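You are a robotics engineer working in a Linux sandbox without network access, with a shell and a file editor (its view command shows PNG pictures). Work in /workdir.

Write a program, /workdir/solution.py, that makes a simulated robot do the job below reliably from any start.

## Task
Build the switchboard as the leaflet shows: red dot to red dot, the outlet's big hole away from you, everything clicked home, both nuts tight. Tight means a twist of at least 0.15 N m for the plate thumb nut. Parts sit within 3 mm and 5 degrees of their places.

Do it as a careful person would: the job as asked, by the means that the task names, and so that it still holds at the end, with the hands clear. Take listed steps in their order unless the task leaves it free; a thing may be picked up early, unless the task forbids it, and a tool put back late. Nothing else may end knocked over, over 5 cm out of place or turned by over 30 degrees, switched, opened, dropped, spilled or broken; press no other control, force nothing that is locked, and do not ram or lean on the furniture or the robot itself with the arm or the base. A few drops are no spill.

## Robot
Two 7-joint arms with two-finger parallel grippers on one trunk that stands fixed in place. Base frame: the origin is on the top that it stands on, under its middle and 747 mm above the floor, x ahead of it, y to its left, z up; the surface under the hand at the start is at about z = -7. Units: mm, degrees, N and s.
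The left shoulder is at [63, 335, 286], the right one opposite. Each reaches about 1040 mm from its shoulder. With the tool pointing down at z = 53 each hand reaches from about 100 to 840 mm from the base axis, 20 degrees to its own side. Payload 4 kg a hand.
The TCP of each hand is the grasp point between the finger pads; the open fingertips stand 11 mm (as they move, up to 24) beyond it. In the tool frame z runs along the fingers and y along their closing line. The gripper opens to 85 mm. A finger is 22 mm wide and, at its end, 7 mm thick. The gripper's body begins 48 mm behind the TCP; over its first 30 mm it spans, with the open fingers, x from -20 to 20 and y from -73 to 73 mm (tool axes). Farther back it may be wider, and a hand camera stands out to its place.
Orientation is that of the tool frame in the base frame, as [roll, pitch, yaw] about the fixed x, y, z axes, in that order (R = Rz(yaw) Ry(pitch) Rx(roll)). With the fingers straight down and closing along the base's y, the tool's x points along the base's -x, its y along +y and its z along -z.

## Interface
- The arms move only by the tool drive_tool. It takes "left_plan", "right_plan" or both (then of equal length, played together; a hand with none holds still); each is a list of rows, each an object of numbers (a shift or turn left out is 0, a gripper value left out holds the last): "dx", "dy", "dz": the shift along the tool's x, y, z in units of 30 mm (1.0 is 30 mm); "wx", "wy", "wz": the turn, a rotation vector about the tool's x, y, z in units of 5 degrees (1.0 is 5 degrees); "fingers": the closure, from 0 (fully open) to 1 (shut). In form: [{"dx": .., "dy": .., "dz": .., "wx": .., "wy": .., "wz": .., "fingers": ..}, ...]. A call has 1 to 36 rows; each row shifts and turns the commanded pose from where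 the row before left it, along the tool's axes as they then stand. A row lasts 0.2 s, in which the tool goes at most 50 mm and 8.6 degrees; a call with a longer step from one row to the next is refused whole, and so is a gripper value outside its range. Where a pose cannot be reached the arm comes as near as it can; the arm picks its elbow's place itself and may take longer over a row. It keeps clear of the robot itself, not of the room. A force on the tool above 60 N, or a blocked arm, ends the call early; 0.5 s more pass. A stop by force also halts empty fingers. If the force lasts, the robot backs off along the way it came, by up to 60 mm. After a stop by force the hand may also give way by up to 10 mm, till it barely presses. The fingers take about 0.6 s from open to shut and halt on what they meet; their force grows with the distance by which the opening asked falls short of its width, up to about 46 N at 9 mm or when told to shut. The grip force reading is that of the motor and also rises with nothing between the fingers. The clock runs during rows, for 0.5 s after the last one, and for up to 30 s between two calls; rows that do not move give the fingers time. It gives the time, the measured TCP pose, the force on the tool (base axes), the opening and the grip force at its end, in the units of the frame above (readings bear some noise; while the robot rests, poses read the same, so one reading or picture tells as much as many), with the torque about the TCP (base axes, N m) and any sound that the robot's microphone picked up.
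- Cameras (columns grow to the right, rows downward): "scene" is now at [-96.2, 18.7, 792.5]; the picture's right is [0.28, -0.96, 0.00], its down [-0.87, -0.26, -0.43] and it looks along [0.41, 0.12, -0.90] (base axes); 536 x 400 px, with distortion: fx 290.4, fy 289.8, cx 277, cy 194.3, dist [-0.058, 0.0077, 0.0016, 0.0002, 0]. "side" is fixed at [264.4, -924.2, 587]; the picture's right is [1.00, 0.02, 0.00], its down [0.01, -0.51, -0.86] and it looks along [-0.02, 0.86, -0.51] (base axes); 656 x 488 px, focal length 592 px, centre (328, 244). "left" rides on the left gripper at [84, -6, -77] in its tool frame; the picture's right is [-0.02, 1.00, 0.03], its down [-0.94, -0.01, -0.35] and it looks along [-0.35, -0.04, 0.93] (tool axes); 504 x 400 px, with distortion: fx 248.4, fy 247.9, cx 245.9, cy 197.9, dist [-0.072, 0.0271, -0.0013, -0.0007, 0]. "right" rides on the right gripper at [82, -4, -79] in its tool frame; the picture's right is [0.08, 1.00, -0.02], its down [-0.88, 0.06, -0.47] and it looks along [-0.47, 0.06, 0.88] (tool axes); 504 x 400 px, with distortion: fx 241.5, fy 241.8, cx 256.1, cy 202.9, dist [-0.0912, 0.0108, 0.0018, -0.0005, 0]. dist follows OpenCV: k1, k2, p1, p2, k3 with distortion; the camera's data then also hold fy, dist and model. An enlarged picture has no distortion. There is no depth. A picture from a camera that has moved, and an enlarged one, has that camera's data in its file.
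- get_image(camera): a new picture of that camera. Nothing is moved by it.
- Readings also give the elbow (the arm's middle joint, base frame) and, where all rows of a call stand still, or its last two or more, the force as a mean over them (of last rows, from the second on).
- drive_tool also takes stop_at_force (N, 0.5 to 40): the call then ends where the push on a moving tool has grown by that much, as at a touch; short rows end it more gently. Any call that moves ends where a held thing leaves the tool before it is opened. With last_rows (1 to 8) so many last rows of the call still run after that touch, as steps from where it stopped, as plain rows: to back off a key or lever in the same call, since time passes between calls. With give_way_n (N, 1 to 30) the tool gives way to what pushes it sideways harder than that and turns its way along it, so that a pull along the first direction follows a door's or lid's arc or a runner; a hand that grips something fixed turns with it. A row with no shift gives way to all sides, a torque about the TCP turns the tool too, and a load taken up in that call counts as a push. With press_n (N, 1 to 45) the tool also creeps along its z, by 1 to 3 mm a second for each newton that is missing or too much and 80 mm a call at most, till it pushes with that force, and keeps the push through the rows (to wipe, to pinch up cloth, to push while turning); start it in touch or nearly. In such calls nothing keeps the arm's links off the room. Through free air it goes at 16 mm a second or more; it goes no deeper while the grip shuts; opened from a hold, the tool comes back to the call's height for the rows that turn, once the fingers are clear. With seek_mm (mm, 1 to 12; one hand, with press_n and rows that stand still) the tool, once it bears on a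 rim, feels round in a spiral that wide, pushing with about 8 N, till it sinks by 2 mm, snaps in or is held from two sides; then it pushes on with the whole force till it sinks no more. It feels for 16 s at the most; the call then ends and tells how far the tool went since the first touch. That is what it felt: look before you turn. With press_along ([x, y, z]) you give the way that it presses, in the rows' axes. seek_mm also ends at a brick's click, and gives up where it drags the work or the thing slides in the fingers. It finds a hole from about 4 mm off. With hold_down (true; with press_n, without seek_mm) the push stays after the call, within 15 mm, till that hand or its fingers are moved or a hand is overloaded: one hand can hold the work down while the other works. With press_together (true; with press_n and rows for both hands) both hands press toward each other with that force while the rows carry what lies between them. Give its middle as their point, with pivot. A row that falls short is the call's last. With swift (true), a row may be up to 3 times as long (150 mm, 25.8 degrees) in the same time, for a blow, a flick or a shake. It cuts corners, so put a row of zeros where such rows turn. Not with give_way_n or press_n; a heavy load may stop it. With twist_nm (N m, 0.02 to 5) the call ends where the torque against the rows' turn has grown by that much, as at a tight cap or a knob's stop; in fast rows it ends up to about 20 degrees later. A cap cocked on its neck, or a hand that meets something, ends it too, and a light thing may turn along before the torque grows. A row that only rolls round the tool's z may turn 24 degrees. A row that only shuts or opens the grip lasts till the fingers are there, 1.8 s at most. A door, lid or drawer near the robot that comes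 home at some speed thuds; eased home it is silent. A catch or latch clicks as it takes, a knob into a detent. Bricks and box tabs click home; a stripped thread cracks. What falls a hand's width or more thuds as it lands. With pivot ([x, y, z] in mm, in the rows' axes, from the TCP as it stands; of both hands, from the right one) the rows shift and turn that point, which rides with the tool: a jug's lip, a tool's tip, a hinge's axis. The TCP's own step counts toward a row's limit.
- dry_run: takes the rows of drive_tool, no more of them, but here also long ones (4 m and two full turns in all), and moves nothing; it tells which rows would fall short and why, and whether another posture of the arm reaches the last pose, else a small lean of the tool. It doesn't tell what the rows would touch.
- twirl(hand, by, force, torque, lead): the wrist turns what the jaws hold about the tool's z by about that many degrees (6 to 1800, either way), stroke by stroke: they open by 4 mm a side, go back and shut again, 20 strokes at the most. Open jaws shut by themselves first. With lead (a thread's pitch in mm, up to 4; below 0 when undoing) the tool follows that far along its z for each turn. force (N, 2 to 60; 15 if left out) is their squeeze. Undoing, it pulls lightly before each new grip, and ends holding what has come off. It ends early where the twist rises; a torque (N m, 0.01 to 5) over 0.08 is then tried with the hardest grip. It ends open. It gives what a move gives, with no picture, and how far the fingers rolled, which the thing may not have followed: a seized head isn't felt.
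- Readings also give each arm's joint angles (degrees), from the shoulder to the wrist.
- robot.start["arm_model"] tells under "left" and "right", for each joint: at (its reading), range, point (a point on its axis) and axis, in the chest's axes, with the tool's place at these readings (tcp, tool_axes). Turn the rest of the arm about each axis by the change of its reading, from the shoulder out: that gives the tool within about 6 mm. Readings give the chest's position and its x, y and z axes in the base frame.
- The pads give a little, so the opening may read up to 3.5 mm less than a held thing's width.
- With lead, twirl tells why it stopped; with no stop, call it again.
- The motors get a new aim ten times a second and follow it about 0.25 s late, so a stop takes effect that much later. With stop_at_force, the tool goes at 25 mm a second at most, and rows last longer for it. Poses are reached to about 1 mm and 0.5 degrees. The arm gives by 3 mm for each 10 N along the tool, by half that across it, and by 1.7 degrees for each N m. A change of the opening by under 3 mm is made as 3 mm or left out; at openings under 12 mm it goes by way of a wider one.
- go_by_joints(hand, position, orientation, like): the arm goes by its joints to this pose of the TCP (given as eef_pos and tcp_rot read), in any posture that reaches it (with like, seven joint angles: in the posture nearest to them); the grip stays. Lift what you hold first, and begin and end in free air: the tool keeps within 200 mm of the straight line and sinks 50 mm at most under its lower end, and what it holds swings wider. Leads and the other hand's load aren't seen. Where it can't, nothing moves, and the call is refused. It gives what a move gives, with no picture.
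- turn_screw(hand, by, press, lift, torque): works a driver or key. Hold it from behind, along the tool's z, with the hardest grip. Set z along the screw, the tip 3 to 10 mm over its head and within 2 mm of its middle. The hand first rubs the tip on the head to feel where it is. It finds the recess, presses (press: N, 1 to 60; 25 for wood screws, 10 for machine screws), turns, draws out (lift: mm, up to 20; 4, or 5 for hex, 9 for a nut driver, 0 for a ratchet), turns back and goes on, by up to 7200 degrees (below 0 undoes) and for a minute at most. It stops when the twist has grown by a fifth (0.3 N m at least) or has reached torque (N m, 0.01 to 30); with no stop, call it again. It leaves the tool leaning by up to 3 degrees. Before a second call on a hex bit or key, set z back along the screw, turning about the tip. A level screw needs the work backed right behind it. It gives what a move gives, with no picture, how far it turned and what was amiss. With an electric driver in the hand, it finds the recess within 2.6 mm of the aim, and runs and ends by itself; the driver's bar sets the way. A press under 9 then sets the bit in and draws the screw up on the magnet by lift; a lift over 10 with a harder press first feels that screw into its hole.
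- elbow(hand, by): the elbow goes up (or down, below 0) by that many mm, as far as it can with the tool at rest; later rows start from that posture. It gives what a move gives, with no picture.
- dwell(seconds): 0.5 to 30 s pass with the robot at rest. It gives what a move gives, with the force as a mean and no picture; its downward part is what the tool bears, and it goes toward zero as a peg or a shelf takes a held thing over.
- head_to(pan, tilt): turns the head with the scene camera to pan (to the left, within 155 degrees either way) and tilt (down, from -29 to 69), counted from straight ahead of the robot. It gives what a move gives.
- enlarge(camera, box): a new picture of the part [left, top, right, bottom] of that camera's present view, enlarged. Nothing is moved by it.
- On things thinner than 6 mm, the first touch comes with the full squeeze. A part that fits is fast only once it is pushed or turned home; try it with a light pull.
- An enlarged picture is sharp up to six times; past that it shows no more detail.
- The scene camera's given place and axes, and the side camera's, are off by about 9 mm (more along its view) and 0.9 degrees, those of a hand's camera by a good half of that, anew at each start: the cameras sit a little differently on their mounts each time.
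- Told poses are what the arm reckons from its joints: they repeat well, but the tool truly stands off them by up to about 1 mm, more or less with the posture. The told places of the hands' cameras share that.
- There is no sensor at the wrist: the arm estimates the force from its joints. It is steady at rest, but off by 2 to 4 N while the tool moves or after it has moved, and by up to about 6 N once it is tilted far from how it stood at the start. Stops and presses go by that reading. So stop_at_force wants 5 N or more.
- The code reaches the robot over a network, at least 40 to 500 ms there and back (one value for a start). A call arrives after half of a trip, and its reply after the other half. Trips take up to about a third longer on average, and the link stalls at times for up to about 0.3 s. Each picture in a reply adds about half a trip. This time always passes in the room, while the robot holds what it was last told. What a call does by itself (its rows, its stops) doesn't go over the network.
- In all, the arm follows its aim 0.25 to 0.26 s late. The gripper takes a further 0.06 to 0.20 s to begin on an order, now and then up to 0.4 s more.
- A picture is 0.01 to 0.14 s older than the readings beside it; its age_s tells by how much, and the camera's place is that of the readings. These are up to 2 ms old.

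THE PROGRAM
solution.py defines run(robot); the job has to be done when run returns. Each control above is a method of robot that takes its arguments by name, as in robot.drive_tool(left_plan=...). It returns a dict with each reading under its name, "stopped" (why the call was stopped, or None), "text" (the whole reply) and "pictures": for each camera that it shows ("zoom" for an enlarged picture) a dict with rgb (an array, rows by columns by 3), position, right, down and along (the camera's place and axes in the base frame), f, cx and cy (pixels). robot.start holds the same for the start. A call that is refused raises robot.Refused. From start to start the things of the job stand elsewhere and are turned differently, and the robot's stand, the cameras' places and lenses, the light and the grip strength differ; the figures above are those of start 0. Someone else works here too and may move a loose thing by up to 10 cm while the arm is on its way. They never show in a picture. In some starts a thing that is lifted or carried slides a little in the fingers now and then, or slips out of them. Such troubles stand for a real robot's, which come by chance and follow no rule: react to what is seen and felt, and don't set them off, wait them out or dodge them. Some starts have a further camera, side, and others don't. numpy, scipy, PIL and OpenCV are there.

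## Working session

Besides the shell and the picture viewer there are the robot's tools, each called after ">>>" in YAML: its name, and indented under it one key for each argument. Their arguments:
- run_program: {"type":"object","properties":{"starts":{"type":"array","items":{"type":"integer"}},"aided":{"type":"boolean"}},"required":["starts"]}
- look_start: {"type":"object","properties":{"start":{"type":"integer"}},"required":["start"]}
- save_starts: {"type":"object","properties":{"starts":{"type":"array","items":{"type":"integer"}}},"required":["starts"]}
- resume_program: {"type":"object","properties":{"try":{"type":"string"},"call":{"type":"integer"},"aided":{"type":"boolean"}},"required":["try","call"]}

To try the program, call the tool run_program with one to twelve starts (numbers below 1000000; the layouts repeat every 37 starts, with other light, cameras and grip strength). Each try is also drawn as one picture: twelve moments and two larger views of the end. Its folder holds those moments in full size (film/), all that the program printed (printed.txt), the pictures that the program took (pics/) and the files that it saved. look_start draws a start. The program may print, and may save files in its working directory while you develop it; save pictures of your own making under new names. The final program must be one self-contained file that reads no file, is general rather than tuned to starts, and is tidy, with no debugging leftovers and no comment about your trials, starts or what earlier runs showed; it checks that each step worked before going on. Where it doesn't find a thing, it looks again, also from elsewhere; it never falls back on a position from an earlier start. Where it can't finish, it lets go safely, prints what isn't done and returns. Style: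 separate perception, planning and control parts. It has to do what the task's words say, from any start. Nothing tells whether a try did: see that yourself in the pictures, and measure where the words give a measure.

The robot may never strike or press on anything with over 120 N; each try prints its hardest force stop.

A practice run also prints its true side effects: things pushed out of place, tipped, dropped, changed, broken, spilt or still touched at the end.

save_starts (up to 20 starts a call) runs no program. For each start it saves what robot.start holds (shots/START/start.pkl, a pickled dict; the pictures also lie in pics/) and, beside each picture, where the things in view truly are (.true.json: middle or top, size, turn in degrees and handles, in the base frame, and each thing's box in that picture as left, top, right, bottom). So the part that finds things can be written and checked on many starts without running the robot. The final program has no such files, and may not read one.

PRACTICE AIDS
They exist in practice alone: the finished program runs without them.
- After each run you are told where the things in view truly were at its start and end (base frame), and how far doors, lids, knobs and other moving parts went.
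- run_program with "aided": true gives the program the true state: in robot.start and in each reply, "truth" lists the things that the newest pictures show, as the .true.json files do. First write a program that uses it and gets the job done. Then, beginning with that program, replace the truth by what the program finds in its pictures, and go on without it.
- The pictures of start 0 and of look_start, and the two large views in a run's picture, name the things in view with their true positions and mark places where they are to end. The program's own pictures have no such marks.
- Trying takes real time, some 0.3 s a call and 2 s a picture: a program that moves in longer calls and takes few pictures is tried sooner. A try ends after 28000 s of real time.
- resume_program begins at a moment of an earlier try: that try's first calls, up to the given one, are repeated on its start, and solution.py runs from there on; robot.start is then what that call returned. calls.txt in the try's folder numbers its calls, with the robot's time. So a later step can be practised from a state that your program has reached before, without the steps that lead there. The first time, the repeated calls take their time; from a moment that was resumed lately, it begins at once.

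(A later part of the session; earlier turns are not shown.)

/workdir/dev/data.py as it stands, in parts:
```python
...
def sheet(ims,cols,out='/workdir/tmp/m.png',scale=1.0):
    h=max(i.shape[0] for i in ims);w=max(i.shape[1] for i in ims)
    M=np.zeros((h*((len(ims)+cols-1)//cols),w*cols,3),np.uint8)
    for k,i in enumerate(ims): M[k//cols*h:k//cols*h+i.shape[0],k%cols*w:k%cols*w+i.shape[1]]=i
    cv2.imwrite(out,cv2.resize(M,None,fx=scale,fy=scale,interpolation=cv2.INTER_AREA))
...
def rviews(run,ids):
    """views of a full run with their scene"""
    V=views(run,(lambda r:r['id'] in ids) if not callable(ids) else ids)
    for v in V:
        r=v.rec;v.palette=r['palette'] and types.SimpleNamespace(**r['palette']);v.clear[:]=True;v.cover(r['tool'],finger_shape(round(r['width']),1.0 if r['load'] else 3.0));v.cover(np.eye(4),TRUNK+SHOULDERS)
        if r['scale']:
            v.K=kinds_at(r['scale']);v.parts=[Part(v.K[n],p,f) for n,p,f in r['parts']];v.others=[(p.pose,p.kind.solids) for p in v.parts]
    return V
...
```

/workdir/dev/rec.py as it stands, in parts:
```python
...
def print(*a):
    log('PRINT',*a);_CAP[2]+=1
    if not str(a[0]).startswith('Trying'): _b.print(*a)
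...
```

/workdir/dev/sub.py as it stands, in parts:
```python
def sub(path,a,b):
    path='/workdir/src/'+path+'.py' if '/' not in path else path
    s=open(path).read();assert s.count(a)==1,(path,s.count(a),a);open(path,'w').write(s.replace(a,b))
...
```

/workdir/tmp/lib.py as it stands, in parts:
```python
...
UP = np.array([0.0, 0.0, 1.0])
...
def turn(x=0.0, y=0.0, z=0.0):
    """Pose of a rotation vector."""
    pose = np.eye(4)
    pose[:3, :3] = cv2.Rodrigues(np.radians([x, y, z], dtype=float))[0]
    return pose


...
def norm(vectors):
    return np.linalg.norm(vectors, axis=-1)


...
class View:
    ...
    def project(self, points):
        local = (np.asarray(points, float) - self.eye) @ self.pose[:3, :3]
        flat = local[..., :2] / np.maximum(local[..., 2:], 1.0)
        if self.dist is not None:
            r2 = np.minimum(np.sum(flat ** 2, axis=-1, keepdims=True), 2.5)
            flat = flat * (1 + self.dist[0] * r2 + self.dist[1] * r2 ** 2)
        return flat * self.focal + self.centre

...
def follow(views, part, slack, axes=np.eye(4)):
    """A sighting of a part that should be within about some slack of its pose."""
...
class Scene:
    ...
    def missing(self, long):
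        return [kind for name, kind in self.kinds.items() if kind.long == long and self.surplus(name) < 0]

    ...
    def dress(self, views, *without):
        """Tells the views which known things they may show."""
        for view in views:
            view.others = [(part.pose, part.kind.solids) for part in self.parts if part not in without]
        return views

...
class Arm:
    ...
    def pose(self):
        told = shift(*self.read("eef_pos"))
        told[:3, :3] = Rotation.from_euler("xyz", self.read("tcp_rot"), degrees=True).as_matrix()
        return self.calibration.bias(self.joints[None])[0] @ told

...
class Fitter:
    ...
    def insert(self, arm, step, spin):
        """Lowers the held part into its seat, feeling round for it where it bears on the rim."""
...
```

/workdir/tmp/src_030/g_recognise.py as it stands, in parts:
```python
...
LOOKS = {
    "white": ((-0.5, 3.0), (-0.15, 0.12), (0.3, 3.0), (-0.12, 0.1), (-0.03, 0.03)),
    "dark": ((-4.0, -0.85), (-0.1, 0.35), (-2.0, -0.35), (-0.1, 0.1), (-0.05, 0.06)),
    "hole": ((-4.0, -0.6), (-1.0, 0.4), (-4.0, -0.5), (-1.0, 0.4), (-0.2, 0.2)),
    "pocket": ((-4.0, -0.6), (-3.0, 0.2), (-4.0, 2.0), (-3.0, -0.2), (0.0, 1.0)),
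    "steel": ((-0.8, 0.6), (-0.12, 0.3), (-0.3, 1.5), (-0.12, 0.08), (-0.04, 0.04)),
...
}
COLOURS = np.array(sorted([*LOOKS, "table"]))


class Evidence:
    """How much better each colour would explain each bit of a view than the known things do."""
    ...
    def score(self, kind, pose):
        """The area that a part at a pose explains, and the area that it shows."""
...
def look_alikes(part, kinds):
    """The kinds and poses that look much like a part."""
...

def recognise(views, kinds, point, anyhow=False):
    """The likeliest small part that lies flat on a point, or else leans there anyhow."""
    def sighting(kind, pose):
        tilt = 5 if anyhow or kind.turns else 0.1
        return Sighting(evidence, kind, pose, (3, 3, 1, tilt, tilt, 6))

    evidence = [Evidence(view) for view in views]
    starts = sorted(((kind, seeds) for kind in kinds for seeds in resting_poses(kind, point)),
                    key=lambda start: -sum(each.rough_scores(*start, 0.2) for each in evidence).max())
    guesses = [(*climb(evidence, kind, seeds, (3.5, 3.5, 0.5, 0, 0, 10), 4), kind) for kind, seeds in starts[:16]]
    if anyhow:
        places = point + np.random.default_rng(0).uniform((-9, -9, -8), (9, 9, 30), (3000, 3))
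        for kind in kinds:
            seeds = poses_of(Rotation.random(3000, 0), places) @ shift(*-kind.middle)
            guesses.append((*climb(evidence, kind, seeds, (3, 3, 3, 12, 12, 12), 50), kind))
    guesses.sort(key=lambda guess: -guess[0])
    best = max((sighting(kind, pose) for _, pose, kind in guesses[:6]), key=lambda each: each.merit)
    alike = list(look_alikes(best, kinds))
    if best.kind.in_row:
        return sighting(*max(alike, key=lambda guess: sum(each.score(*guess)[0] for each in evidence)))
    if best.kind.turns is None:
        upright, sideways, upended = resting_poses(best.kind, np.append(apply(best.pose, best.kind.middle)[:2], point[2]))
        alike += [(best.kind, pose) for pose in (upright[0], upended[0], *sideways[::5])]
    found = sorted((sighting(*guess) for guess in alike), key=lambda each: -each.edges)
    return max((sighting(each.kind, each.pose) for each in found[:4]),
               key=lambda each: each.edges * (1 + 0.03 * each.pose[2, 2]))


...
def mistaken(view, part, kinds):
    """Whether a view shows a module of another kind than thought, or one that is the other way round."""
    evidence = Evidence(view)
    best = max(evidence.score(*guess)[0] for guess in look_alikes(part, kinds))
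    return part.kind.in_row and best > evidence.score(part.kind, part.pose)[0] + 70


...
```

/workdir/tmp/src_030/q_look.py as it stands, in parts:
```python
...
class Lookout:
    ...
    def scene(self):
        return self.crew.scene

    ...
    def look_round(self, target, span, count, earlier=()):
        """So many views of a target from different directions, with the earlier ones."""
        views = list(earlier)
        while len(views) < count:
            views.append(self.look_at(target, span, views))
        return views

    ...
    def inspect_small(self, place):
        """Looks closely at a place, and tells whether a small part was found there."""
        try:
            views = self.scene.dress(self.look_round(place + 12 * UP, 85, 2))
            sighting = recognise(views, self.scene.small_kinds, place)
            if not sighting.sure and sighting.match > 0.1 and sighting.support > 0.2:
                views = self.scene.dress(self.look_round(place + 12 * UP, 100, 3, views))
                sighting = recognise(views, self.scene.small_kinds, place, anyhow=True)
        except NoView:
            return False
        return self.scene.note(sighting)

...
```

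```bash
cd /workdir && export OMP_NUM_THREADS=1 && python - <<'E'
import sys; sys.path.insert(0,'dev')
from sub import *
f='src/g_recognise.py'
sub(f,'''def recognise(views, kinds, point, anyhow=False):
    """The likeliest small part that lies flat on a point, or else leans there anyhow."""
''','''def recognise(views, kinds, wanted, point, anyhow=False):
    """The likeliest small part that lies flat on a point, or else leans there anyhow.

    A module whose face can't be made out is taken for one of the wanted kinds.
    """
''')
sub(f,'''        return sighting(*max(alike, key=lambda guess: sum(each.score(*guess)[0] for each in evidence)))
''','''        return sighting(*max(alike, key=lambda guess: sum(each.score(*guess)[0] + TELLING_AREA * (guess[0] in wanted)
                                                          for each in evidence)))
''')
sub(f,'part.pose)[0] + 70','part.pose)[0] + TELLING_AREA')
sub(f,'''COLOURS = np.array(sorted([*LOOKS, "table"]))
''','''COLOURS = np.array(sorted([*LOOKS, "table"]))
TELLING_AREA = 70.0  # mm2 in one view by which two modules have to differ to be told apart
''')
f='src/q_look.py'
sub(f,'''        try:
            views = self.scene.dress(self.look_round(place + 12 * UP, 85, 2))
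            sighting = recognise(views, self.scene.small_kinds, place)
''','''        kinds, wanted = self.scene.small_kinds, self.scene.missing(long=False)
        try:
            views = self.scene.dress(self.look_round(place + 12 * UP, 85, 2))
            sighting = recognise(views, kinds, wanted, place)
''')
sub(f,'recognise(views, self.scene.small_kinds, place, anyhow=True)','recognise(views, kinds, wanted, place, anyhow=True)')
E
./mk.sh; cat > dev/t46.py <<'E'
from t34 import *
for run in sys.argv[1:]:
    V=rviews(run,lambda r:'inspect_small' in r['tag']);print('\n',run,end=' ')
    for key,W in itertools.groupby(V,lambda v:tuple(np.round(v.rec['args'][0]))):
        W=list(W);K=[k for k in W[0].K.values() if not k.long];s=recognise(W,K,[],np.array(W[0].rec['args'][0])-12*UP)
        if s.likely and s.kind.in_row:
            E=[Evidence(v) for v in W];sc={}
            for g in look_alikes(s,K): sc[g[0].name]=max(sc.get(g[0].name,-999),np.mean([e.score(*g)[0] for e in E]))
            o=sorted(sc,key=sc.get);print(f'{o[-1][:3]}>{o[-2][:3]} {sc[o[-1]]-sc[o[-2]]:.0f}',end='; ')
            if s.pose[2,2]<-.5: print(sc);break
E
python dev/t46.py 031_start7 025_start7 025_start10 025_start11 > tmp/o1.txt 2>&1 & python dev/t46.py 025_start12 025_start13 025_start5 023_start3 > tmp/o2.txt 2>&1; wait; cat tmp/o1.txt tmp/o2.txt
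```

```text
 031_start7 fus>ind 9; {'fuse': np.float64(983.8781798289967), 'indicator': np.float64(974.9486676998472), 'switch': np.float64(974.6600738656194), 'bell push': np.float64(974.6600738656194)}

 025_start7 ind>swi 98; swi>ind 268; swi>ind 251; swi>bel 128; reg>out 107; out>reg 69; swi>bel 25; fus>swi 168; swi>bel 34; bel>swi 141; 
 025_start10 reg>out 69; bel>swi 44; swi>bel 26; swi>bel 22; swi>ind 160; out>reg 32; swi>bel 42; ind>swi 66; fus>swi 44; swi>ind 205; reg>out 67; 
 025_start11 swi>ind 269; out>reg 24; swi>bel 73; ind>swi 72; bel>swi 26; swi>ind 218; swi>bel 42; fus>swi 103; swi>bel 88; reg>out 96; 
 025_start12 swi>bel 99; swi>bel 69; reg>out 83; fus>swi 107; swi>ind 83; bel>swi 190; ind>swi 113; swi>bel 34; swi>bel 142; out>reg 56; swi>bel 55; 
 025_start13 swi>bel 198; bel>swi 67; swi>bel 53; out>reg 49; swi>fus 143; reg>out 95; ind>swi 16; fus>swi 122; swi>ind 227; swi>bel 27; swi>ind 0; {'fuse': np.float64(972.1508035550553), 'indicator': np.float64(984.4920542143718), 'switch': np.float64(984.8819936731115), 'bell push': np.float64(984.4232281918542)}

 025_start5 swi>ind 194; swi>ind 207; ind>swi 23; reg>out 56; swi>bel 101; out>reg 49; fus>swi 157; bel>swi 46; swi>bel 75; swi>bel 23; swi>ind 230; swi>bel 44; 
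 023_start3 bel>fus 159; out>reg 75; fus>swi 352; swi>bel 48; ind>swi 55; swi>bel 29; swi>bel 30; swi>bel 141; reg>out 87; swi>bel 157; fus>swi 368; 
```

```bash
cd /workdir && export OMP_NUM_THREADS=1 && cat > dev/t47.py <<'E'
from t34 import *
ims=[]
for run in sys.argv[1:]:
    n=0;print('\n',run,end=' ')
    for v in rviews(run,lambda r:r['tag'][0]=='confirm'):
        p=min(v.parts,key=lambda p:norm(p.middle-v.rec['args'][0]));v.others=[o for o in v.others if o[0] is not p.pose]
        if p.kind.name not in('switch','bell push','outlet'): continue
        s=follow([v],p,(4,4,0,4,4,8));E=Evidence(v);up=s.pose[2,2]>.9
        print(p.kind.name[0]+'U'*int(up),round(E.score(p.kind,s.pose)[0]-E.score(p.kind,s.pose@turn(z=180))[0]),end='; ')
        if up and p.kind.name=='switch' and n<2:
            n+=1;c=v.project(p.middle+8*UP).astype(int);ims.append(cv2.getRectSubPix(v.rgb[...,::-1].copy(),(230,180),c.tolist()))
sheet(ims,6)
E
python dev/t47.py 025_start7 025_start10 025_start11 025_start12 025_start13 025_start5 023_start3 023_start0 023_start1
```

```text
 025_start7 oU 139; s 51; s 18; sU 6; s 20; sU -1; s 83; sU 4; s 13; sU 6; s 9; sU 4; b 50; bU 60; 
 025_start10 oU 78; s 19; sU 4; s 12; sU 0; s 6; s 39; s 20; sU 0; s 18; sU 1; s 22; sU 0; b 39; bU 34; 
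 025_start11 oU 101; s 27; s 14; sU 3; s 47; s 9; sU 2; s 15; sU 5; s 19; sU 8; s 17; sU 4; b 49; b 57; bU 40; 
 025_start12 oU 133; s 2; s 24; sU 8; s 23; sU 7; s 22; sU 10; s 17; sU 6; s 19; s 13; sU 7; s 14; sU 6; b 27; b 39; bU 27; 
 025_start13 oU 138; s 15; sU 7; s 12; sU 2; sU 2; sU 2; sU 4; s 4; sU 4; s 16; sU 1; s 13; sU 4; s 0; s -18; sU 0; b 45; bU 21; 
 025_start5 oU 123; s 22; sU 6; s 13; sU 3; s 12; sU 6; s 20; s 20; sU 8; s 0; s -6; sU 5; b 51; bU 37; 
 023_start3 oU 109; s 28; sU 1; s 0; s 2; s 13; sU 16; s 11; sU 14; s 12; sU 2; s 24; sU 2; b 44; bU 38; 
 023_start0 oU 109; s 43; s 15; sU 18; s 11; s 15; sU 5; sU 0; s 16; sU 0; s 17; s 16; sU 1; s 4; s 76; sU 15; s 0; s -2; s -6; sU 8; b 41; bU 41; 
 023_start1 oU 117; s 14; sU 2; s 34; s 22; sU 3; s 20; sU 5; s 21; sU 5; s 27; sU 2; b 49; bU 12; 
```

View /workdir/tmp/m.png

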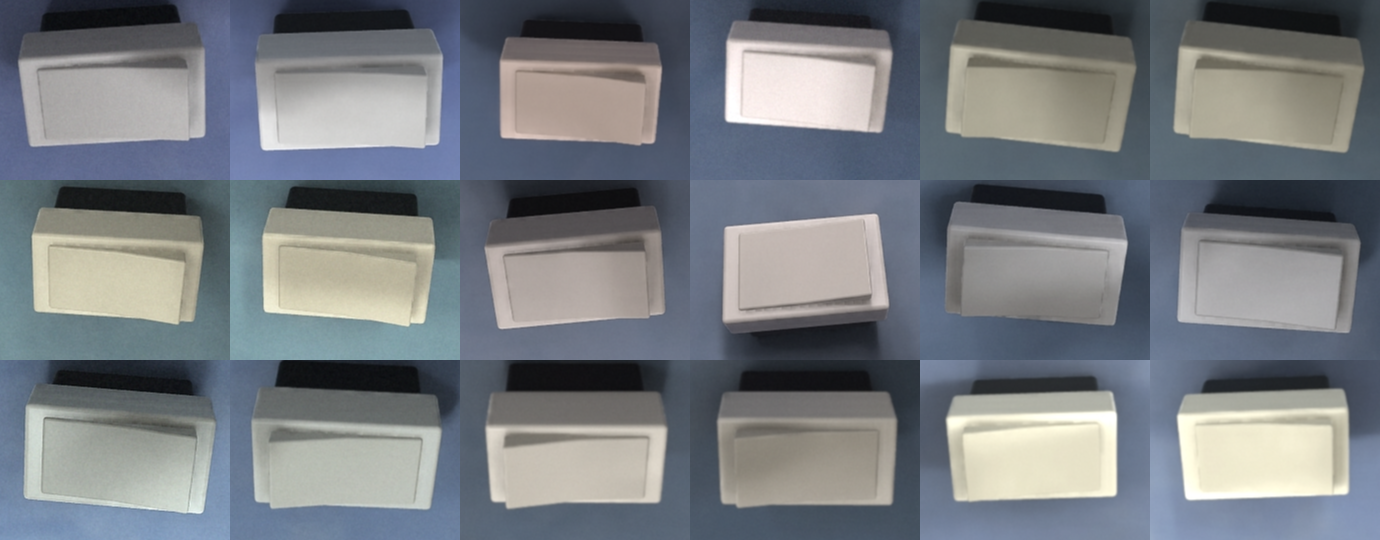

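```bash
cd /workdir && ls src && wc -l src/* && cat mk.sh && ls runs | tail -20
```

```text
a_head.py
b_solid.py
c_view.py
d_calib.py
e_fit.py
f_survey.py
g_recognise.py
h_scene.py
k_kin.py
l_room.py
n_plan.py
p_arm.py
q_look.py
r_handle.py
s_job.py
   117 src/a_head.py
   235 src/b_solid.py
   132 src/c_view.py
    85 src/d_calib.py
   134 src/e_fit.py
   163 src/f_survey.py
   258 src/g_recognise.py
   130 src/h_scene.py
    86 src/k_kin.py
   144 src/l_room.py
   257 src/n_plan.py
   212 src/p_arm.py
   237 src/q_look.py
   276 src/r_handle.py
    37 src/s_job.py
  2503 total
#!/bin/bash
# offline library and development solution
cd /workdir
( cat src/[a-z]_*.py; echo; echo "def log(*a): print('   ',*a)"; echo "def check(s): return ''" ) > tmp/lib.py
cat src/[a-z]_*.py dev/rec.py "$@" > solution.py
python -m pyflakes solution.py 2>/dev/null | grep -v "^solution.py:.*_" ; python -m py_compile solution.py
022_start9
023_start0
023_start1
023_start3
023_start4
023_start5
023_start6
024_start3
025_start10
025_start11
025_start12
025_start13
025_start5
025_start7
026_start13
027_start13
028_start7
029_start7
030_start7
031_start7
```

```bash
cd /workdir && cat dev/sub.py dev/data.py | head -120
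```

```text
def sub(path,a,b):
    path='/workdir/src/'+path+'.py' if '/' not in path else path
    s=open(path).read();assert s.count(a)==1,(path,s.count(a),a);open(path,'w').write(s.replace(a,b))
def between(path,a,b,new):
    """replace from marker a up to (not including) marker b (None: the end)"""
    path='/workdir/src/'+path+'.py' if '/' not in path else path
    s=open(path).read();assert s.count(a)==1,(path,s.count(a),a);i=s.index(a);j=len(s) if b is None else s.index(b,i+len(a))
    open(path,'w').write(s[:i]+new+s[j:])
import sys,pickle,time; sys.path.insert(0,'/workdir/tmp'); sys.path.insert(0,'/workdir/dev')
from lib import *
np.set_printoptions(precision=2,suppress=True,linewidth=200)
def load(run):
    L={}
    for l in pickle.load(open(f'/workdir/runs/{run}/log.pkl','rb')):
        if l['name']:
            l['pic']['rgb']=cv2.imread(f"/workdir/runs/{run}/my_{l['name']}.png")[...,::-1].copy(); L[l['name']]=l
    return L
def draw(o,pose,scale=1.0):
    im=o.view.rgb[...,::-1].copy()
    for p,f,w in zip(o.pixels(pose,scale),o.found,o.weight):
        cv2.circle(im,tuple(np.rint(p*16).astype(int)),16,(0,255,0) if norm(p-f)<1.5 and w>0.15 else (0,0,255),-1,cv2.LINE_AA,4)
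    return im
def sheet(ims,cols,out='/workdir/tmp/m.png',scale=1.0):
    h=max(i.shape[0] for i in ims);w=max(i.shape[1] for i in ims)
    M=np.zeros((h*((len(ims)+cols-1)//cols),w*cols,3),np.uint8)
    for k,i in enumerate(ims): M[k//cols*h:k//cols*h+i.shape[0],k%cols*w:k%cols*w+i.shape[1]]=i
    cv2.imwrite(out,cv2.resize(M,None,fx=scale,fy=scale,interpolation=cv2.INTER_AREA))
def measure(views,build,dims,pose,reaches=(3,2,1.5,1,0.8,0.6),scale=1.0,view_sigma=0.3):
    """multi view fit of pose, dims and small per-view camera shifts"""
    names=list(dims);d0=np.array([dims[n] for n in names],float)
    x=np.concatenate([np.zeros(6),d0,np.zeros(3*len(views))]);base=[v.pose.copy() for v in views];n=len(names)
    def unpack(x):
        for i,v in enumerate(views): v.pose=shift(*x[6+n+3*i:9+n+3*i])@base[i]
        return pose@shift(*x[:3])@turn(*x[3:6]),[s.scaled(scale) for s in build(**dict(zip(names,x[6:6+n])))]
    for reach in reaches:
        P,S=unpack(x);O=[Outline(v,P,S) for v in views]
        for o in O:o.search(P,reach)
        def res(x):
            P,S=unpack(x);out=[];off=np.cumsum([0]+[len(s.core) for s in S]);C=np.vstack([s.core for s in S])
            for o in O:
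                i,a,b=o.rows[:,6:9].astype(int).T;t=o.rows[:,9:]
                o.rows[:,:3]=C[off[i]+a]*(1-t)+C[off[i]+b]*t
                e=o.errors(P);c=reach/4
                out.append(np.sqrt(o.weight)*e/np.sqrt(1+(e/c)**2))
            return np.concatenate(out+[(x[6:6+n]-d0)*0.05,x[6+n:]*0.3/view_sigma])
        x=least_squares(res,x,max_nfev=12).x;res(x)
    P,S=unpack(x)
    return P,dict(zip(names,x[6:6+n].round(2).tolist())),O,x[6+n:].reshape(-1,3)
def views(run,pick=lambda r:True):
    out=[];f=open(f'/workdir/runs/{run}/views.pkl','rb')
    while True:
        try: r=pickle.load(f)
        except EOFError: break
        if not pick(r): continue
        r['pic']['rgb']=cv2.imread(f"/workdir/runs/{run}/v{r['id']:04d}.png")[...,::-1].copy()
        v=View(r['pic'],r.get('joints'));v.pose=r['pose'] if 'pose' in r else v.told@r['correction'];v.cover(r['tool'],finger_shape(round(r['width']),3.0));v.rec=r;v.id=r['id'];out.append(v)
    return out
def with_palette(V,n=10):
    for h in HANDS:
        W=[v for v in V if v.rec['arm']==h];p=Palette(W[:n])
        for v in W: v.palette=p
    for v in V: v.cover(np.eye(4),TRUNK+SHOULDERS)
    return V
import types
def rviews(run,ids):
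    """views of a full run with their scene"""
    V=views(run,(lambda r:r['id'] in ids) if not callable(ids) else ids)
    for v in V:
        r=v.rec;v.palette=r['palette'] and types.SimpleNamespace(**r['palette']);v.clear[:]=True;v.cover(r['tool'],finger_shape(round(r['width']),1.0 if r['load'] else 3.0));v.cover(np.eye(4),TRUNK+SHOULDERS)
        if r['scale']:
            v.K=kinds_at(r['scale']);v.parts=[Part(v.K[n],p,f) for n,p,f in r['parts']];v.others=[(p.pose,p.kind.solids) for p in v.parts]
    return V
kinds_at=functools.cache(make_kinds)
def show(v,kind,pose):
    o=Outline(v,pose,kind.solids);o.search(pose,0.8);return draw(o,pose)
def state(run,call):
    """crew with scene and arms as at the last saved state up to a call"""
    import glob
    f=[g for g in sorted(glob.glob(f'/workdir/runs/{run}/s[0-9]*.pkl')) if int(g[-8:-4])<=call][-1];S=pickle.load(open(f,'rb'));st=pickle.load(open(f'/workdir/runs/{run}/start.pkl','rb'));M=np.load(f'/workdir/runs/{run}/maps.npz')
    sc=Scene.__new__(Scene);sc.level=S['level'];sc.kinds=kinds_at(S['scale']);sc.small_kinds=[k for k in sc.kinds.values() if not k.long];sc.furniture,sc.top,sc.free=M['furniture'],M['top'],M['free']
    sc.parts=[Part(sc.kinds[n],p,f) for n,p,f in S['parts']];sc.lost=[Part(sc.kinds[n],p,f) for n,p,f in S['lost']];sc.box=sc.parts[0];sc.false_places=[];arms=[]
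    for h,sd in zip(HANDS,(1,-1)):
        d=S['arms'][h];a=types.SimpleNamespace(name=h,side=sd,model=ArmModel(st['arm_model'][h],shift(*st['chest position'])),joints=d['joints'],aim=d['aim'],pose=d['aim'],width=85,load=None,palette=types.SimpleNamespace(**d['palette']))
        a.lens=types.SimpleNamespace(pose=d['lens'],eye=d['lens'][:3,3]);arms.append(a)
    c=Crew.__new__(Crew);c.arms=arms;c.scene=sc;c.working=next((a for a in arms if a.name==S['working']),None);return c
def heightmap(sc,out='/workdir/tmp/m.png',marks=()):
    h=sc.heights()-sc.level;im=cv2.applyColorMap((np.sqrt(h.clip(0,300)/300)*255).astype(np.uint8),cv2.COLORMAP_JET);im[~sc.top]//=2
    for m in marks: cv2.circle(im,tuple(Plan.cells(m).astype(int)[::-1].tolist()),4,(255,255,255),1)
    cv2.imwrite(out,im[::-1,::-1][100:620,150:1000])
```

```bash
cd /workdir && cat src/a_head.py src/b_solid.py src/c_view.py
```

```text
"""Builds the modular switchboard with two arms.

Layout of this file: geometry helpers, the shapes of the parts, perception,
planning, control, and last the job itself. Units are mm, degrees and N.
"""
import collections
import contextlib
import functools
import itertools

import cv2
import numpy as np
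from scipy import ndimage
from scipy.optimize import least_squares
from scipy.spatial import ConvexHull
from scipy.spatial.transform import Rotation

HANDS = ("left", "right")
UP = np.array([0.0, 0.0, 1.0])


class Trouble(Exception):
    """A step didn't work."""


class NoView(Trouble):
    """No camera can be brought to see a place."""


# =============================================================================
# Geometry helpers. A pose is a 4 x 4 matrix.
# =============================================================================

def shift(x=0.0, y=0.0, z=0.0):
    pose = np.eye(4)
    pose[:3, 3] = x, y, z
    return pose


def turn(x=0.0, y=0.0, z=0.0):
    """Pose of a rotation vector."""
    pose = np.eye(4)
    pose[:3, :3] = cv2.Rodrigues(np.radians([x, y, z], dtype=float))[0]
    return pose


def poses_of(rotations, points=0.0):
    """A stack of poses."""
    poses = np.tile(np.eye(4), (len(rotations), 1, 1))
    poses[:, :3, :3], poses[:, :3, 3] = rotations.as_matrix(), points
    return poses


def turns(vectors, points=0.0):
    return poses_of(Rotation.from_rotvec(vectors, degrees=True), points)


def turn_of(pose):
    """Rotation vector of a pose."""
    return Rotation.from_matrix(pose[..., :3, :3]).as_rotvec(degrees=True)


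def inverse(pose):
    return np.linalg.inv(pose)


def apply(pose, points):
    """Points moved by a pose, or by each of a stack of poses."""
    if pose.ndim == 2:
        return np.asarray(points, float) @ pose[:3, :3].T + pose[:3, 3]
    return points @ pose[:, :3, :3].transpose(0, 2, 1) + pose[:, None, :3, 3]


def norm(vectors):
    return np.linalg.norm(vectors, axis=-1)


def unit(vectors):
    return vectors / np.maximum(norm(vectors), 1e-9)[..., None]


def wrap(angle, period=360.0):
    return (angle + period / 2) % period - period / 2


def heading(vector):
    return np.degrees(np.arctan2(vector[1], vector[0]))


def angle_between(a, b):
    return np.degrees(np.arccos(np.clip(np.sum(unit(a) * unit(b), axis=-1), -1, 1)))


def gap(a, b):
    """Distance and angle between two poses."""
    return norm(a[:3, 3] - b[:3, 3]), norm(turn_of(inverse(a) @ b))


def blend(a, b, share):
    """The pose that share of the way from a to b."""
    pose = a @ turn(*(turn_of(inverse(a) @ b) * share))
    pose[:3, 3] = a[:3, 3] + (b[:3, 3] - a[:3, 3]) * share
    return pose


def subdivide(poses, step, angle):
    """A path through the poses in steps no longer than given."""
    path = [poses[0]]
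    for before, after in zip(poses, poses[1:]):
        count = int(max(np.divide(gap(before, after), (step, angle)))) + 1
        path += [blend(before, after, k / count) for k in range(1, count + 1)]
    return path


def pointing_down(point, azimuth, lean=0.0):
    """Tool pose with the camera's side toward azimuth; a lean above 0 raises that side."""
    return shift(*point) @ turn(z=azimuth) @ turn(x=180) @ turn(y=lean)


# =============================================================================
# Shapes
# =============================================================================

class Solid:
    """A convex piece of one colour. Edges are rounded by `fillet`; `creases` are sharp edges."""

    def __init__(self, corners, colour, fillet=0.0, creases=()):
        self.corners = np.asarray(corners, float)
        self.colour, self.fillet, self.creases = colour, fillet, list(creases)
        self.core = self.corners - fillet * np.sign(self.corners - self.corners.mean(axis=0))

    def planes(self):
        return np.unique(ConvexHull(self.corners).equations.round(5), axis=0)

    def hit(self, eye, rays):
        """Distance along each ray to the solid (inf for a miss) and the face's normal."""
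        slope = rays @ self.planes[:, :3].T
        reach = -(self.planes[:, :3] @ eye + self.planes[:, 3]) / np.where(slope == 0, 1e-12, slope)
        entry = np.where(slope < 0, reach, -np.inf)
        near, far = entry.max(axis=1), np.where(slope >= 0, reach, np.inf).min(axis=1)
        return np.where((near < far) & (near > 0), near, np.inf), self.planes[entry.argmax(axis=1), :3]

    def moved(self, pose):
        return Solid(apply(pose, self.corners), self.colour, self.fillet, self.creases)

    def scaled(self, scale):
        return Solid(self.corners * scale, self.colour, self.fillet * scale, self.creases)


def block(x, y, z, colour, fillet=0.0, sharp=False):
    """A box; each extent is a (low, high) pair or a width about zero."""
    spans = [(-s / 2, s / 2) if np.isscalar(s) else s for s in (x, y, z)]
    creases = [(1, 3), (5, 7), (1, 5), (3, 7)] if sharp else ()
    return Solid(list(itertools.product(*spans)), colour, fillet, creases)


def turned(profile, colour, x=0.0, y=0.0):
    """A round piece from its (diameter, height) pairs."""
    angles = np.linspace(0, 2 * np.pi, 24, endpoint=False)
    return Solid([(x + d / 2 * np.cos(a), y + d / 2 * np.sin(a), z) for d, z in profile for a in angles], colour)


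def spot(diameter, x, y, z, colour):
    return turned([(diameter, z - 0.05), (diameter, z + 0.05)], colour, x, y)


def skin(solids, spacing):
    """Points on the corners, edges and faces of solids, about that far apart."""
    points = [solid.corners for solid in solids]
    for solid in solids:
        for triangle in solid.corners[ConvexHull(solid.corners).simplices]:
            count = int(np.ceil(norm(triangle - np.roll(triangle, 1, axis=0)).max() / spacing * 1.5))
            shares = np.array([(i, j, count - i - j) for i in range(count + 1) for j in range(count + 1 - i)])
            points.append(shares[np.argsort(shares.min(axis=1))] @ triangle / count)
    points = np.vstack(points)
    return points[np.unique(np.rint(points / spacing), axis=0, return_index=True)[1]]


def tip_reach(width):
    """How far the fingertips stand beyond the TCP at this opening."""
    return np.sqrt(56.0 ** 2 - (width / 2 - 6.5) ** 2) - 31.9


@functools.cache
def finger_shape(width, slack=0.0):
    """Pads, their backs, and two pairs of knuckles, in the tool frame."""
    tip, half = tip_reach(width), width / 2
    return [block(depth + 2 * slack, sorted((side * (half + inner - slack), side * (half + outer + slack))),
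                  (tip - back - slack, tip - front + slack), "dark")
            for depth, inner, outer, front, back in ((22, 0, 7, 0, 37), (15, 7, 13, 7, 42),
                                                     (39, 1, 14, 36, 50), (39, 0, 32, 42, 64))
            for side in (-1, 1)]


@functools.cache
def hand_points(width):
    """Points of the fingers, and of the rest of the hand with its camera, in the tool frame."""
    fingers = finger_shape(width)
    body = [block(40, 112 + width / 2.5, (-85, -48), "dark"), turned([(70, -84), (88, -98), (90, -165)], "dark"),
            block((-47, -20), 34, (-118, -80), "dark"), block((30, 72), 92, (-160, -135), "dark"),
            Solid([(x, y, z) for y in (-18, 18) for x, z in ((40, -108), (66, -75), (92, -64), (102, -90))], "dark")]
    return skin(fingers[:4], 5.0), skin(fingers[4:] + body, 13.0)


def trunk_shape():
    """The robot's fixed parts: the head's post and the arms' columns."""
    solids = [turned([(110, -12), (102, 8), (102, 48)], "robot"), block(76, 66, (48, 92), "robot"),
              block((-120, 56), 64, (92, 114), "robot")]
    for z in range(110, 780, 60):
        solids.append(block((2 - z / 4 - 12, 2 - z / 4 + 46), 42, (z, z + 60), "robot"))
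    for y in (-330, 330):
        solids.append(block((4, 116), (y - 56, y + 56), (-12, 2), "robot"))
        solids += [turned([(96, z), (96, z + 55)], "robot", 60, y) for z in range(0, 330, 55)]
    return solids


def frame_shape(outer, window, z, colour):
    """Four bars round a window; both are given as (length, width)."""
    solids = []
    for side in (-0.5, 0.5):
        solids.append(block(sorted((side * window[0], side * outer[0])), outer[1], z, colour, sharp=True))
        solids.append(block(window[0], sorted((side * window[1], side * outer[1])), z, colour, sharp=True))
    return solids


TRUNK = trunk_shape()
SHOULDERS = [turned([(130, z), (130, z + 60)], "robot", 60, y) for y in (-330, 330) for z in (220, 280)]
PITCH, STUD_X, LETTERING_Y, LEAD = 23.71, 169.4, -51.0, 1.0
DOT_X = {"box": 195.7, "grid": 153.4}
SHEET, HEAD, BOX_HEIGHT, BOARD_HEIGHT = 8.06, 14.1, 34.3, 11.8

# The leaflet: the modules from the red dot on, with their places in pitches, and all steps in their order.
ROW = [("fuse", -5.5), ("indicator", -4.5), ("outlet", -3), *(("switch", k - 1.5) for k in range(5)),
       ("bell push", 3.5), ("regulator", 5)]
Step = collections.namedtuple("Step", "name base x z clicks")
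STEPS = [Step("grid", "box", 0, 0, False),
         *(Step(name, "grid", place * PITCH, SHEET, True) for name, place in ROW),
         Step("plate", "grid", 0, SHEET, False),
         Step("cap", "grid", 5 * PITCH, SHEET + HEAD, True),
         Step("carrier", "grid", -5.5 * PITCH, SHEET + HEAD + 12.1, True),
         Step("nut", "box", -STUD_X, 2 * SHEET, False),
         Step("nut", "box", STUD_X, 2 * SHEET, False)]


class Kind:
    """A sort of part. Its z points up when it is fitted, and its origin lies on its seat.

    grip: the block by which it is held. lowest: how far down the fingertips may be as it is fitted.
    entry: how far it sinks into its place. turns: the turns about z that leave it the same; None if round.
    """

    def __init__(self, name, scale, solids, grip, lowest, entry, turns):
        self.name, self.scale, self.lowest, self.entry, self.turns = name, scale, lowest, entry * scale, turns
        self.solids = [solid.scaled(scale) for solid in solids]
        self.corners = np.vstack([solid.corners for solid in self.solids])
        self.middle = (self.corners.min(axis=0) + self.corners.max(axis=0)) / 2
        self.size = np.ptp(self.corners, axis=0)
        self.grip_middle = grip.corners.mean(axis=0) * scale
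        self.grip_size = np.ptp(grip.corners, axis=0) * scale
        self.long = self.size[0] > 200
        self.entered = 5.0 if self.long else self.entry - 2.0
        self.in_row = any(name == module for module, _ in ROW)

    def skin(self):
        return skin(self.solids, 9.0)

    def specks(self):
        """Points strewn evenly over the outside: places, normals times area, and colours."""
        faces = [(solid.corners[corners], plane[:3], solid.colour) for solid in self.solids
                 for hull in [ConvexHull(solid.corners)] for corners, plane in zip(hull.simplices, hull.equations)]
        triangles, normals, colours = map(np.array, zip(*faces))
        sides = triangles[:, 1:] - triangles[:, :1]
        areas = np.cumsum(norm(np.cross(sides[:, 0], sides[:, 1])) / 2)
        count = 3000 if self.long else 800
        draws = np.outer(np.arange(1, count + 1), [0.8191725, 0.6710436, 0.5497005]) % 1
        face = np.searchsorted(areas, draws[:, 0] * areas[-1])
        shares = np.where(draws[:, 1:].sum(axis=1, keepdims=True) > 1, 1 - draws[:, 1:], draws[:, 1:])
        points = triangles[face, 0] + np.einsum("ni,nij->nj", shares, sides[face])
        outside = np.all([np.any((points + 0.04 * normals[face]) @ solid.planes[:, :3].T + solid.planes[:, 3] > 0, 1)
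                          for solid in self.solids], axis=0)
        return points[outside], normals[face][outside] * areas[-1] / count, colours[face][outside]


class Part:
    """One thing of the kit and where it is."""

    def __init__(self, kind, pose, fitted=False):
        self.kind, self.pose, self.fitted = kind, pose, fitted

    @property
    def middle(self):
        return apply(self.pose, self.kind.middle)

    @property
    def corners(self):
        return apply(self.pose, self.kind.corners)


def make_kinds(scale):
    """The kit's parts at a given scale."""
    kinds = {}

    def add(name, *shape):
        kinds[name] = Kind(name, scale, *shape)

    def module(name, units, face, turns):
        head = block(units * PITCH - 0.6, 40.3, (0, HEAD), "white", 0.8)
        body = block(units * PITCH - 4.5, 34.1, (-16.1, 0), "dark", 0.8)
        add(name, [body, head, *face], head, 3, 16.1, turns)

    def rocker(colour):
        return Solid([(x, y, HEAD + z) for x in (-8.8, 8.8) for y, z in ((-11.2, 0), (16.4, 0), (15.9, 4.4))], colour)

    holder = frame_shape((18.7, 34.9), (12.8, 29), (HEAD, 19.15), "dark")
    module("fuse", 1, [*holder, block(12.8, 29, (HEAD, HEAD + 0.2), "pocket")], (0, 180))
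    module("indicator", 1, [block(16, 24, (HEAD - 1, 17.1), "red", 0.8)], (0, 180))
    module("outlet", 2, [spot(7, 0, 9.1, HEAD, "dark"), *(spot(5.2, x, -7, HEAD, "dark") for x in (-9.6, 9.6))], (0,))
    module("switch", 1, [rocker("white")], (0,))
    module("bell push", 1, [rocker("blue")], (0,))
    module("regulator", 2, [turned([(6, HEAD), (6, 22.6), (4, 24.6)], "steel")], (0, 180))

    holes = [spot(7.4, x, 0, SHEET, "hole") for x in (-STUD_X, STUD_X)]
    bars = [block((k * PITCH - 1.7, k * PITCH + 1.7), 35, (0, SHEET), "grey", sharp=True)
            for k in (-5, -4, -2, -1, 0, 1, 2, 3, 4)]
    grid = frame_shape((369, 56.4), (281.2, 35), (0, SHEET), "grey") + bars
    add("grid", [*grid, *holes, spot(8.8, -DOT_X["grid"], 0, SHEET, "red")],
        block(369, 56.4, (0, SHEET), ""), 1.5, 23.5, (0,))
    plate = frame_shape((369, 60.5), (285, 41.9), (0, SHEET), "wood")
    add("plate", plate + holes, block(369, 60.5, (0, SHEET), ""), 1.5, 19.5, (0, 180))

    head = block(14.8, 30.8, (0, 9.7), "green", 1.2)
    carrier = [block(12, 28.2, (-12.1, 0), "green", 0.6), head]
    add("carrier", carrier, head, -1, 5.1, (0, 180))
    cap = [turned([(26.8, 0), (26.8, 11.8)], "dark"), turned([(24.7, 11.8), (24.7, 15.4), (23.2, 16.3)], "dark"),
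           spot(8, 0, 0, 0, "hole")]
    add("cap", cap, block(26.7, 26.7, (0, 12), ""), 2.5, 10.5, None)
    nut = [turned([(20.6, 4.3), (22.8, 5.4), (22.8, 14.9), (20.2, 16)], "mirror"), spot(20.3, 0, 0, 16.1, "steel"),
           turned([(17.8, 0.1), (17.8, 4.3)], "mirror"), spot(17.9, 0, 0, 0.1, "steel"),
           spot(6.9, 0, 0, 0, "hole"), spot(6.55, 0, 0, 16.2, "hole")]
    add("nut", nut, block(22.2, 22.2, (4, 16), ""), 6.5, 11, None)

    floor = -BOX_HEIGHT
    board = block(413.2, 124.9, (floor - BOARD_HEIGHT, floor), "wood", sharp=True)
    box = [board, block(294.6, 47, (floor, floor + 2), "cream"), spot(8.8, -DOT_X["box"], 0, floor, "red"),
           block(12 * PITCH, (-58.5, -34.5), (floor, floor + 0.1), "print"),
           *frame_shape((369, 60.5), (294.6, 47), (floor, 0), "cream"),
           *(turned([(5.8, 0), (5.8, 22), (4, 23.5)], "brass", x) for x in (-STUD_X, STUD_X))]
    add("box", box, board, 0, 0, (0,))
    return kinds


# =============================================================================
# Perception
# =============================================================================

def fill_hull(image, pixels, value):
    corners = np.rint(np.clip(pixels, -9999, 9999) * 16).astype(np.int32)
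    cv2.fillConvexPoly(image, cv2.convexHull(corners), value, shift=4)


class View:
    """One picture with its camera. `others` are the known things about, as (pose, solids)."""

    def __init__(self, picture, joints=None, palette=None):
        self.rgb, self.joints, self.palette = picture["rgb"], joints, palette
        self.told = shift(*picture["position"])
        axes = np.array([picture["right"], picture["down"], picture["along"]]).T
        self.told[:3, :3] = Rotation.from_matrix(axes).as_matrix()
        self.pose = self.told
        self.focal = np.array([picture["f"], picture.get("fy", picture["f"])], float)
        self.centre = np.array([picture["cx"], picture["cy"]], float) - 0.5
        self.dist = picture.get("dist")
        self.size = np.array(self.rgb.shape[1::-1])
        self.clear = np.ones(self.rgb.shape[:2], bool)
        self.others = []

    @property
    def eye(self):
        return self.pose[:3, 3]

    def colours(self):
        return Colours(self)

    def opponent(self):
        """The picture as brightness and two colour differences."""
        smooth = cv2.GaussianBlur(self.rgb.astype(np.float32), (0, 0), 1.0)
        return cv2.transform(smooth, np.array([[1 / 3] * 3, [-1.2, 0, 1.2], [-0.6, 1.2, -0.6]]))

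    def forget(self):
        """Frees the memory of the colours, which can be worked out again."""
        vars(self).pop("colours", None)

    def depth(self, points):
        return (np.asarray(points, float) - self.eye) @ self.pose[:3, 2]

    def project(self, points):
        local = (np.asarray(points, float) - self.eye) @ self.pose[:3, :3]
        flat = local[..., :2] / np.maximum(local[..., 2:], 1.0)
        if self.dist is not None:
            r2 = np.minimum(np.sum(flat ** 2, axis=-1, keepdims=True), 2.5)
            flat = flat * (1 + self.dist[0] * r2 + self.dist[1] * r2 ** 2)
        return flat * self.focal + self.centre

    def rays(self, pixels):
        flat = (np.asarray(pixels, float) - self.centre) / self.focal
        return unit(np.concatenate([flat, np.ones_like(flat[..., :1])], -1) @ self.pose[:3, :3].T)

    def on_level(self, pixels, z):
        """The points at height z that these pixels show."""
        rays = self.rays(pixels)
        return self.eye + rays * ((z - self.eye[2]) / np.minimum(rays[..., 2:], -1e-3))

    def cover(self, pose, solids):
        """Marks what these solids hide as not to be looked at."""
        covered = np.zeros(self.clear.shape, np.uint8)
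        for solid in solids:
            corners = apply(pose, solid.corners)
            if self.depth(corners).min() > 5:
                fill_hull(covered, self.project(corners), 1)
        self.clear &= covered == 0

    def shows(self, pixels, border=0.0):
        """Which pixels lie in the picture and aren't covered by the robot."""
        inside = np.all((pixels >= border) & (pixels <= self.size - 1 - border), axis=-1)
        return inside & self.pick(self.clear, pixels)

    def pick(self, image, pixels):
        index = np.clip(np.rint(pixels), 0, self.size - 1).astype(int)
        return image[index[..., 1], index[..., 0]]

    @staticmethod
    def sample(image, pixels):
        """Interpolates an image at a 2-D array of pixels."""
        pixels = np.clip(pixels, -9999, 9999).astype(np.float32)
        return cv2.remap(image, pixels[..., 0], pixels[..., 1], cv2.INTER_LINEAR,
                         borderMode=cv2.BORDER_REPLICATE)


def level_grid(pose, x_range, y_range, step):
    """Points of a pose's x-y plane, as an array of rows along x by columns along y."""
    x, y = np.meshgrid(np.arange(*x_range, step), np.arange(*y_range, step), indexing="ij")
    return apply(pose, np.stack([x, y, np.zeros_like(x)], -1))


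def tint(rgb):
    """Brightness, blueness and greenness of a picture, all logarithmic."""
    return cv2.transform(np.log(rgb.astype(np.float32) + 4), np.array([[1 / 3] * 3, [-1, 0, 1], [-0.5, 1, -0.5]]))


def ramp(values, zero, one):
    return np.clip((values - zero) / (one - zero), 0, 1)


class Palette:
    """How a camera shows the table top and plain grey, which it sees on the arms' columns."""

    def __init__(self, views):
        def tints(points):
            return np.vstack([view.pick(tint(cv2.blur(view.rgb, (3, 3))), pixels[view.shows(pixels, 2)])
                              for view in views for pixels in [view.project(points)]])

        columns = list(itertools.product((45, 60, 75), (-345, -330, -315, 315, 330, 345), range(50, 200, 10)))
        self.grey = np.median(tints(columns), axis=0) * np.float32([0, 1, 1])
        top = tints(level_grid(np.eye(4), (0, 450), (-450, 450), 8).reshape(-1, 3)) - self.grey
        self.table = np.median(top[top[:, 1] > np.percentile(top[:, 1], 70) / 2], axis=0)


class Colours:
    """What the pixels of a view look like; `table` and `wood` are shares from 0 to 1."""

    def __init__(self, view):
        smooth = cv2.GaussianBlur(view.rgb.astype(np.float32), (0, 0), 1.0)
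        level, self.blue, self.green = cv2.split(tint(smooth) - view.palette.grey)
        usual_level, table_blue, table_green = view.palette.table
        hue = ramp(self.blue, 0.4 * table_blue, 0.65 * table_blue) * ramp(np.abs(self.green - table_green), 0.14, 0.08)
        sure = (hue > 0.99) & view.clear
        self.light = level - (np.median(level[sure]) if sure.sum() > 2000 else usual_level)
        self.table = hue * ramp(self.light, -1.5, -1.1) * ramp(self.blue, table_blue + 0.3, table_blue + 0.15)
        self.wood = ramp(self.blue, -0.15, -0.3) * ramp(np.abs(self.green + 0.03), 0.3, 0.2)
```

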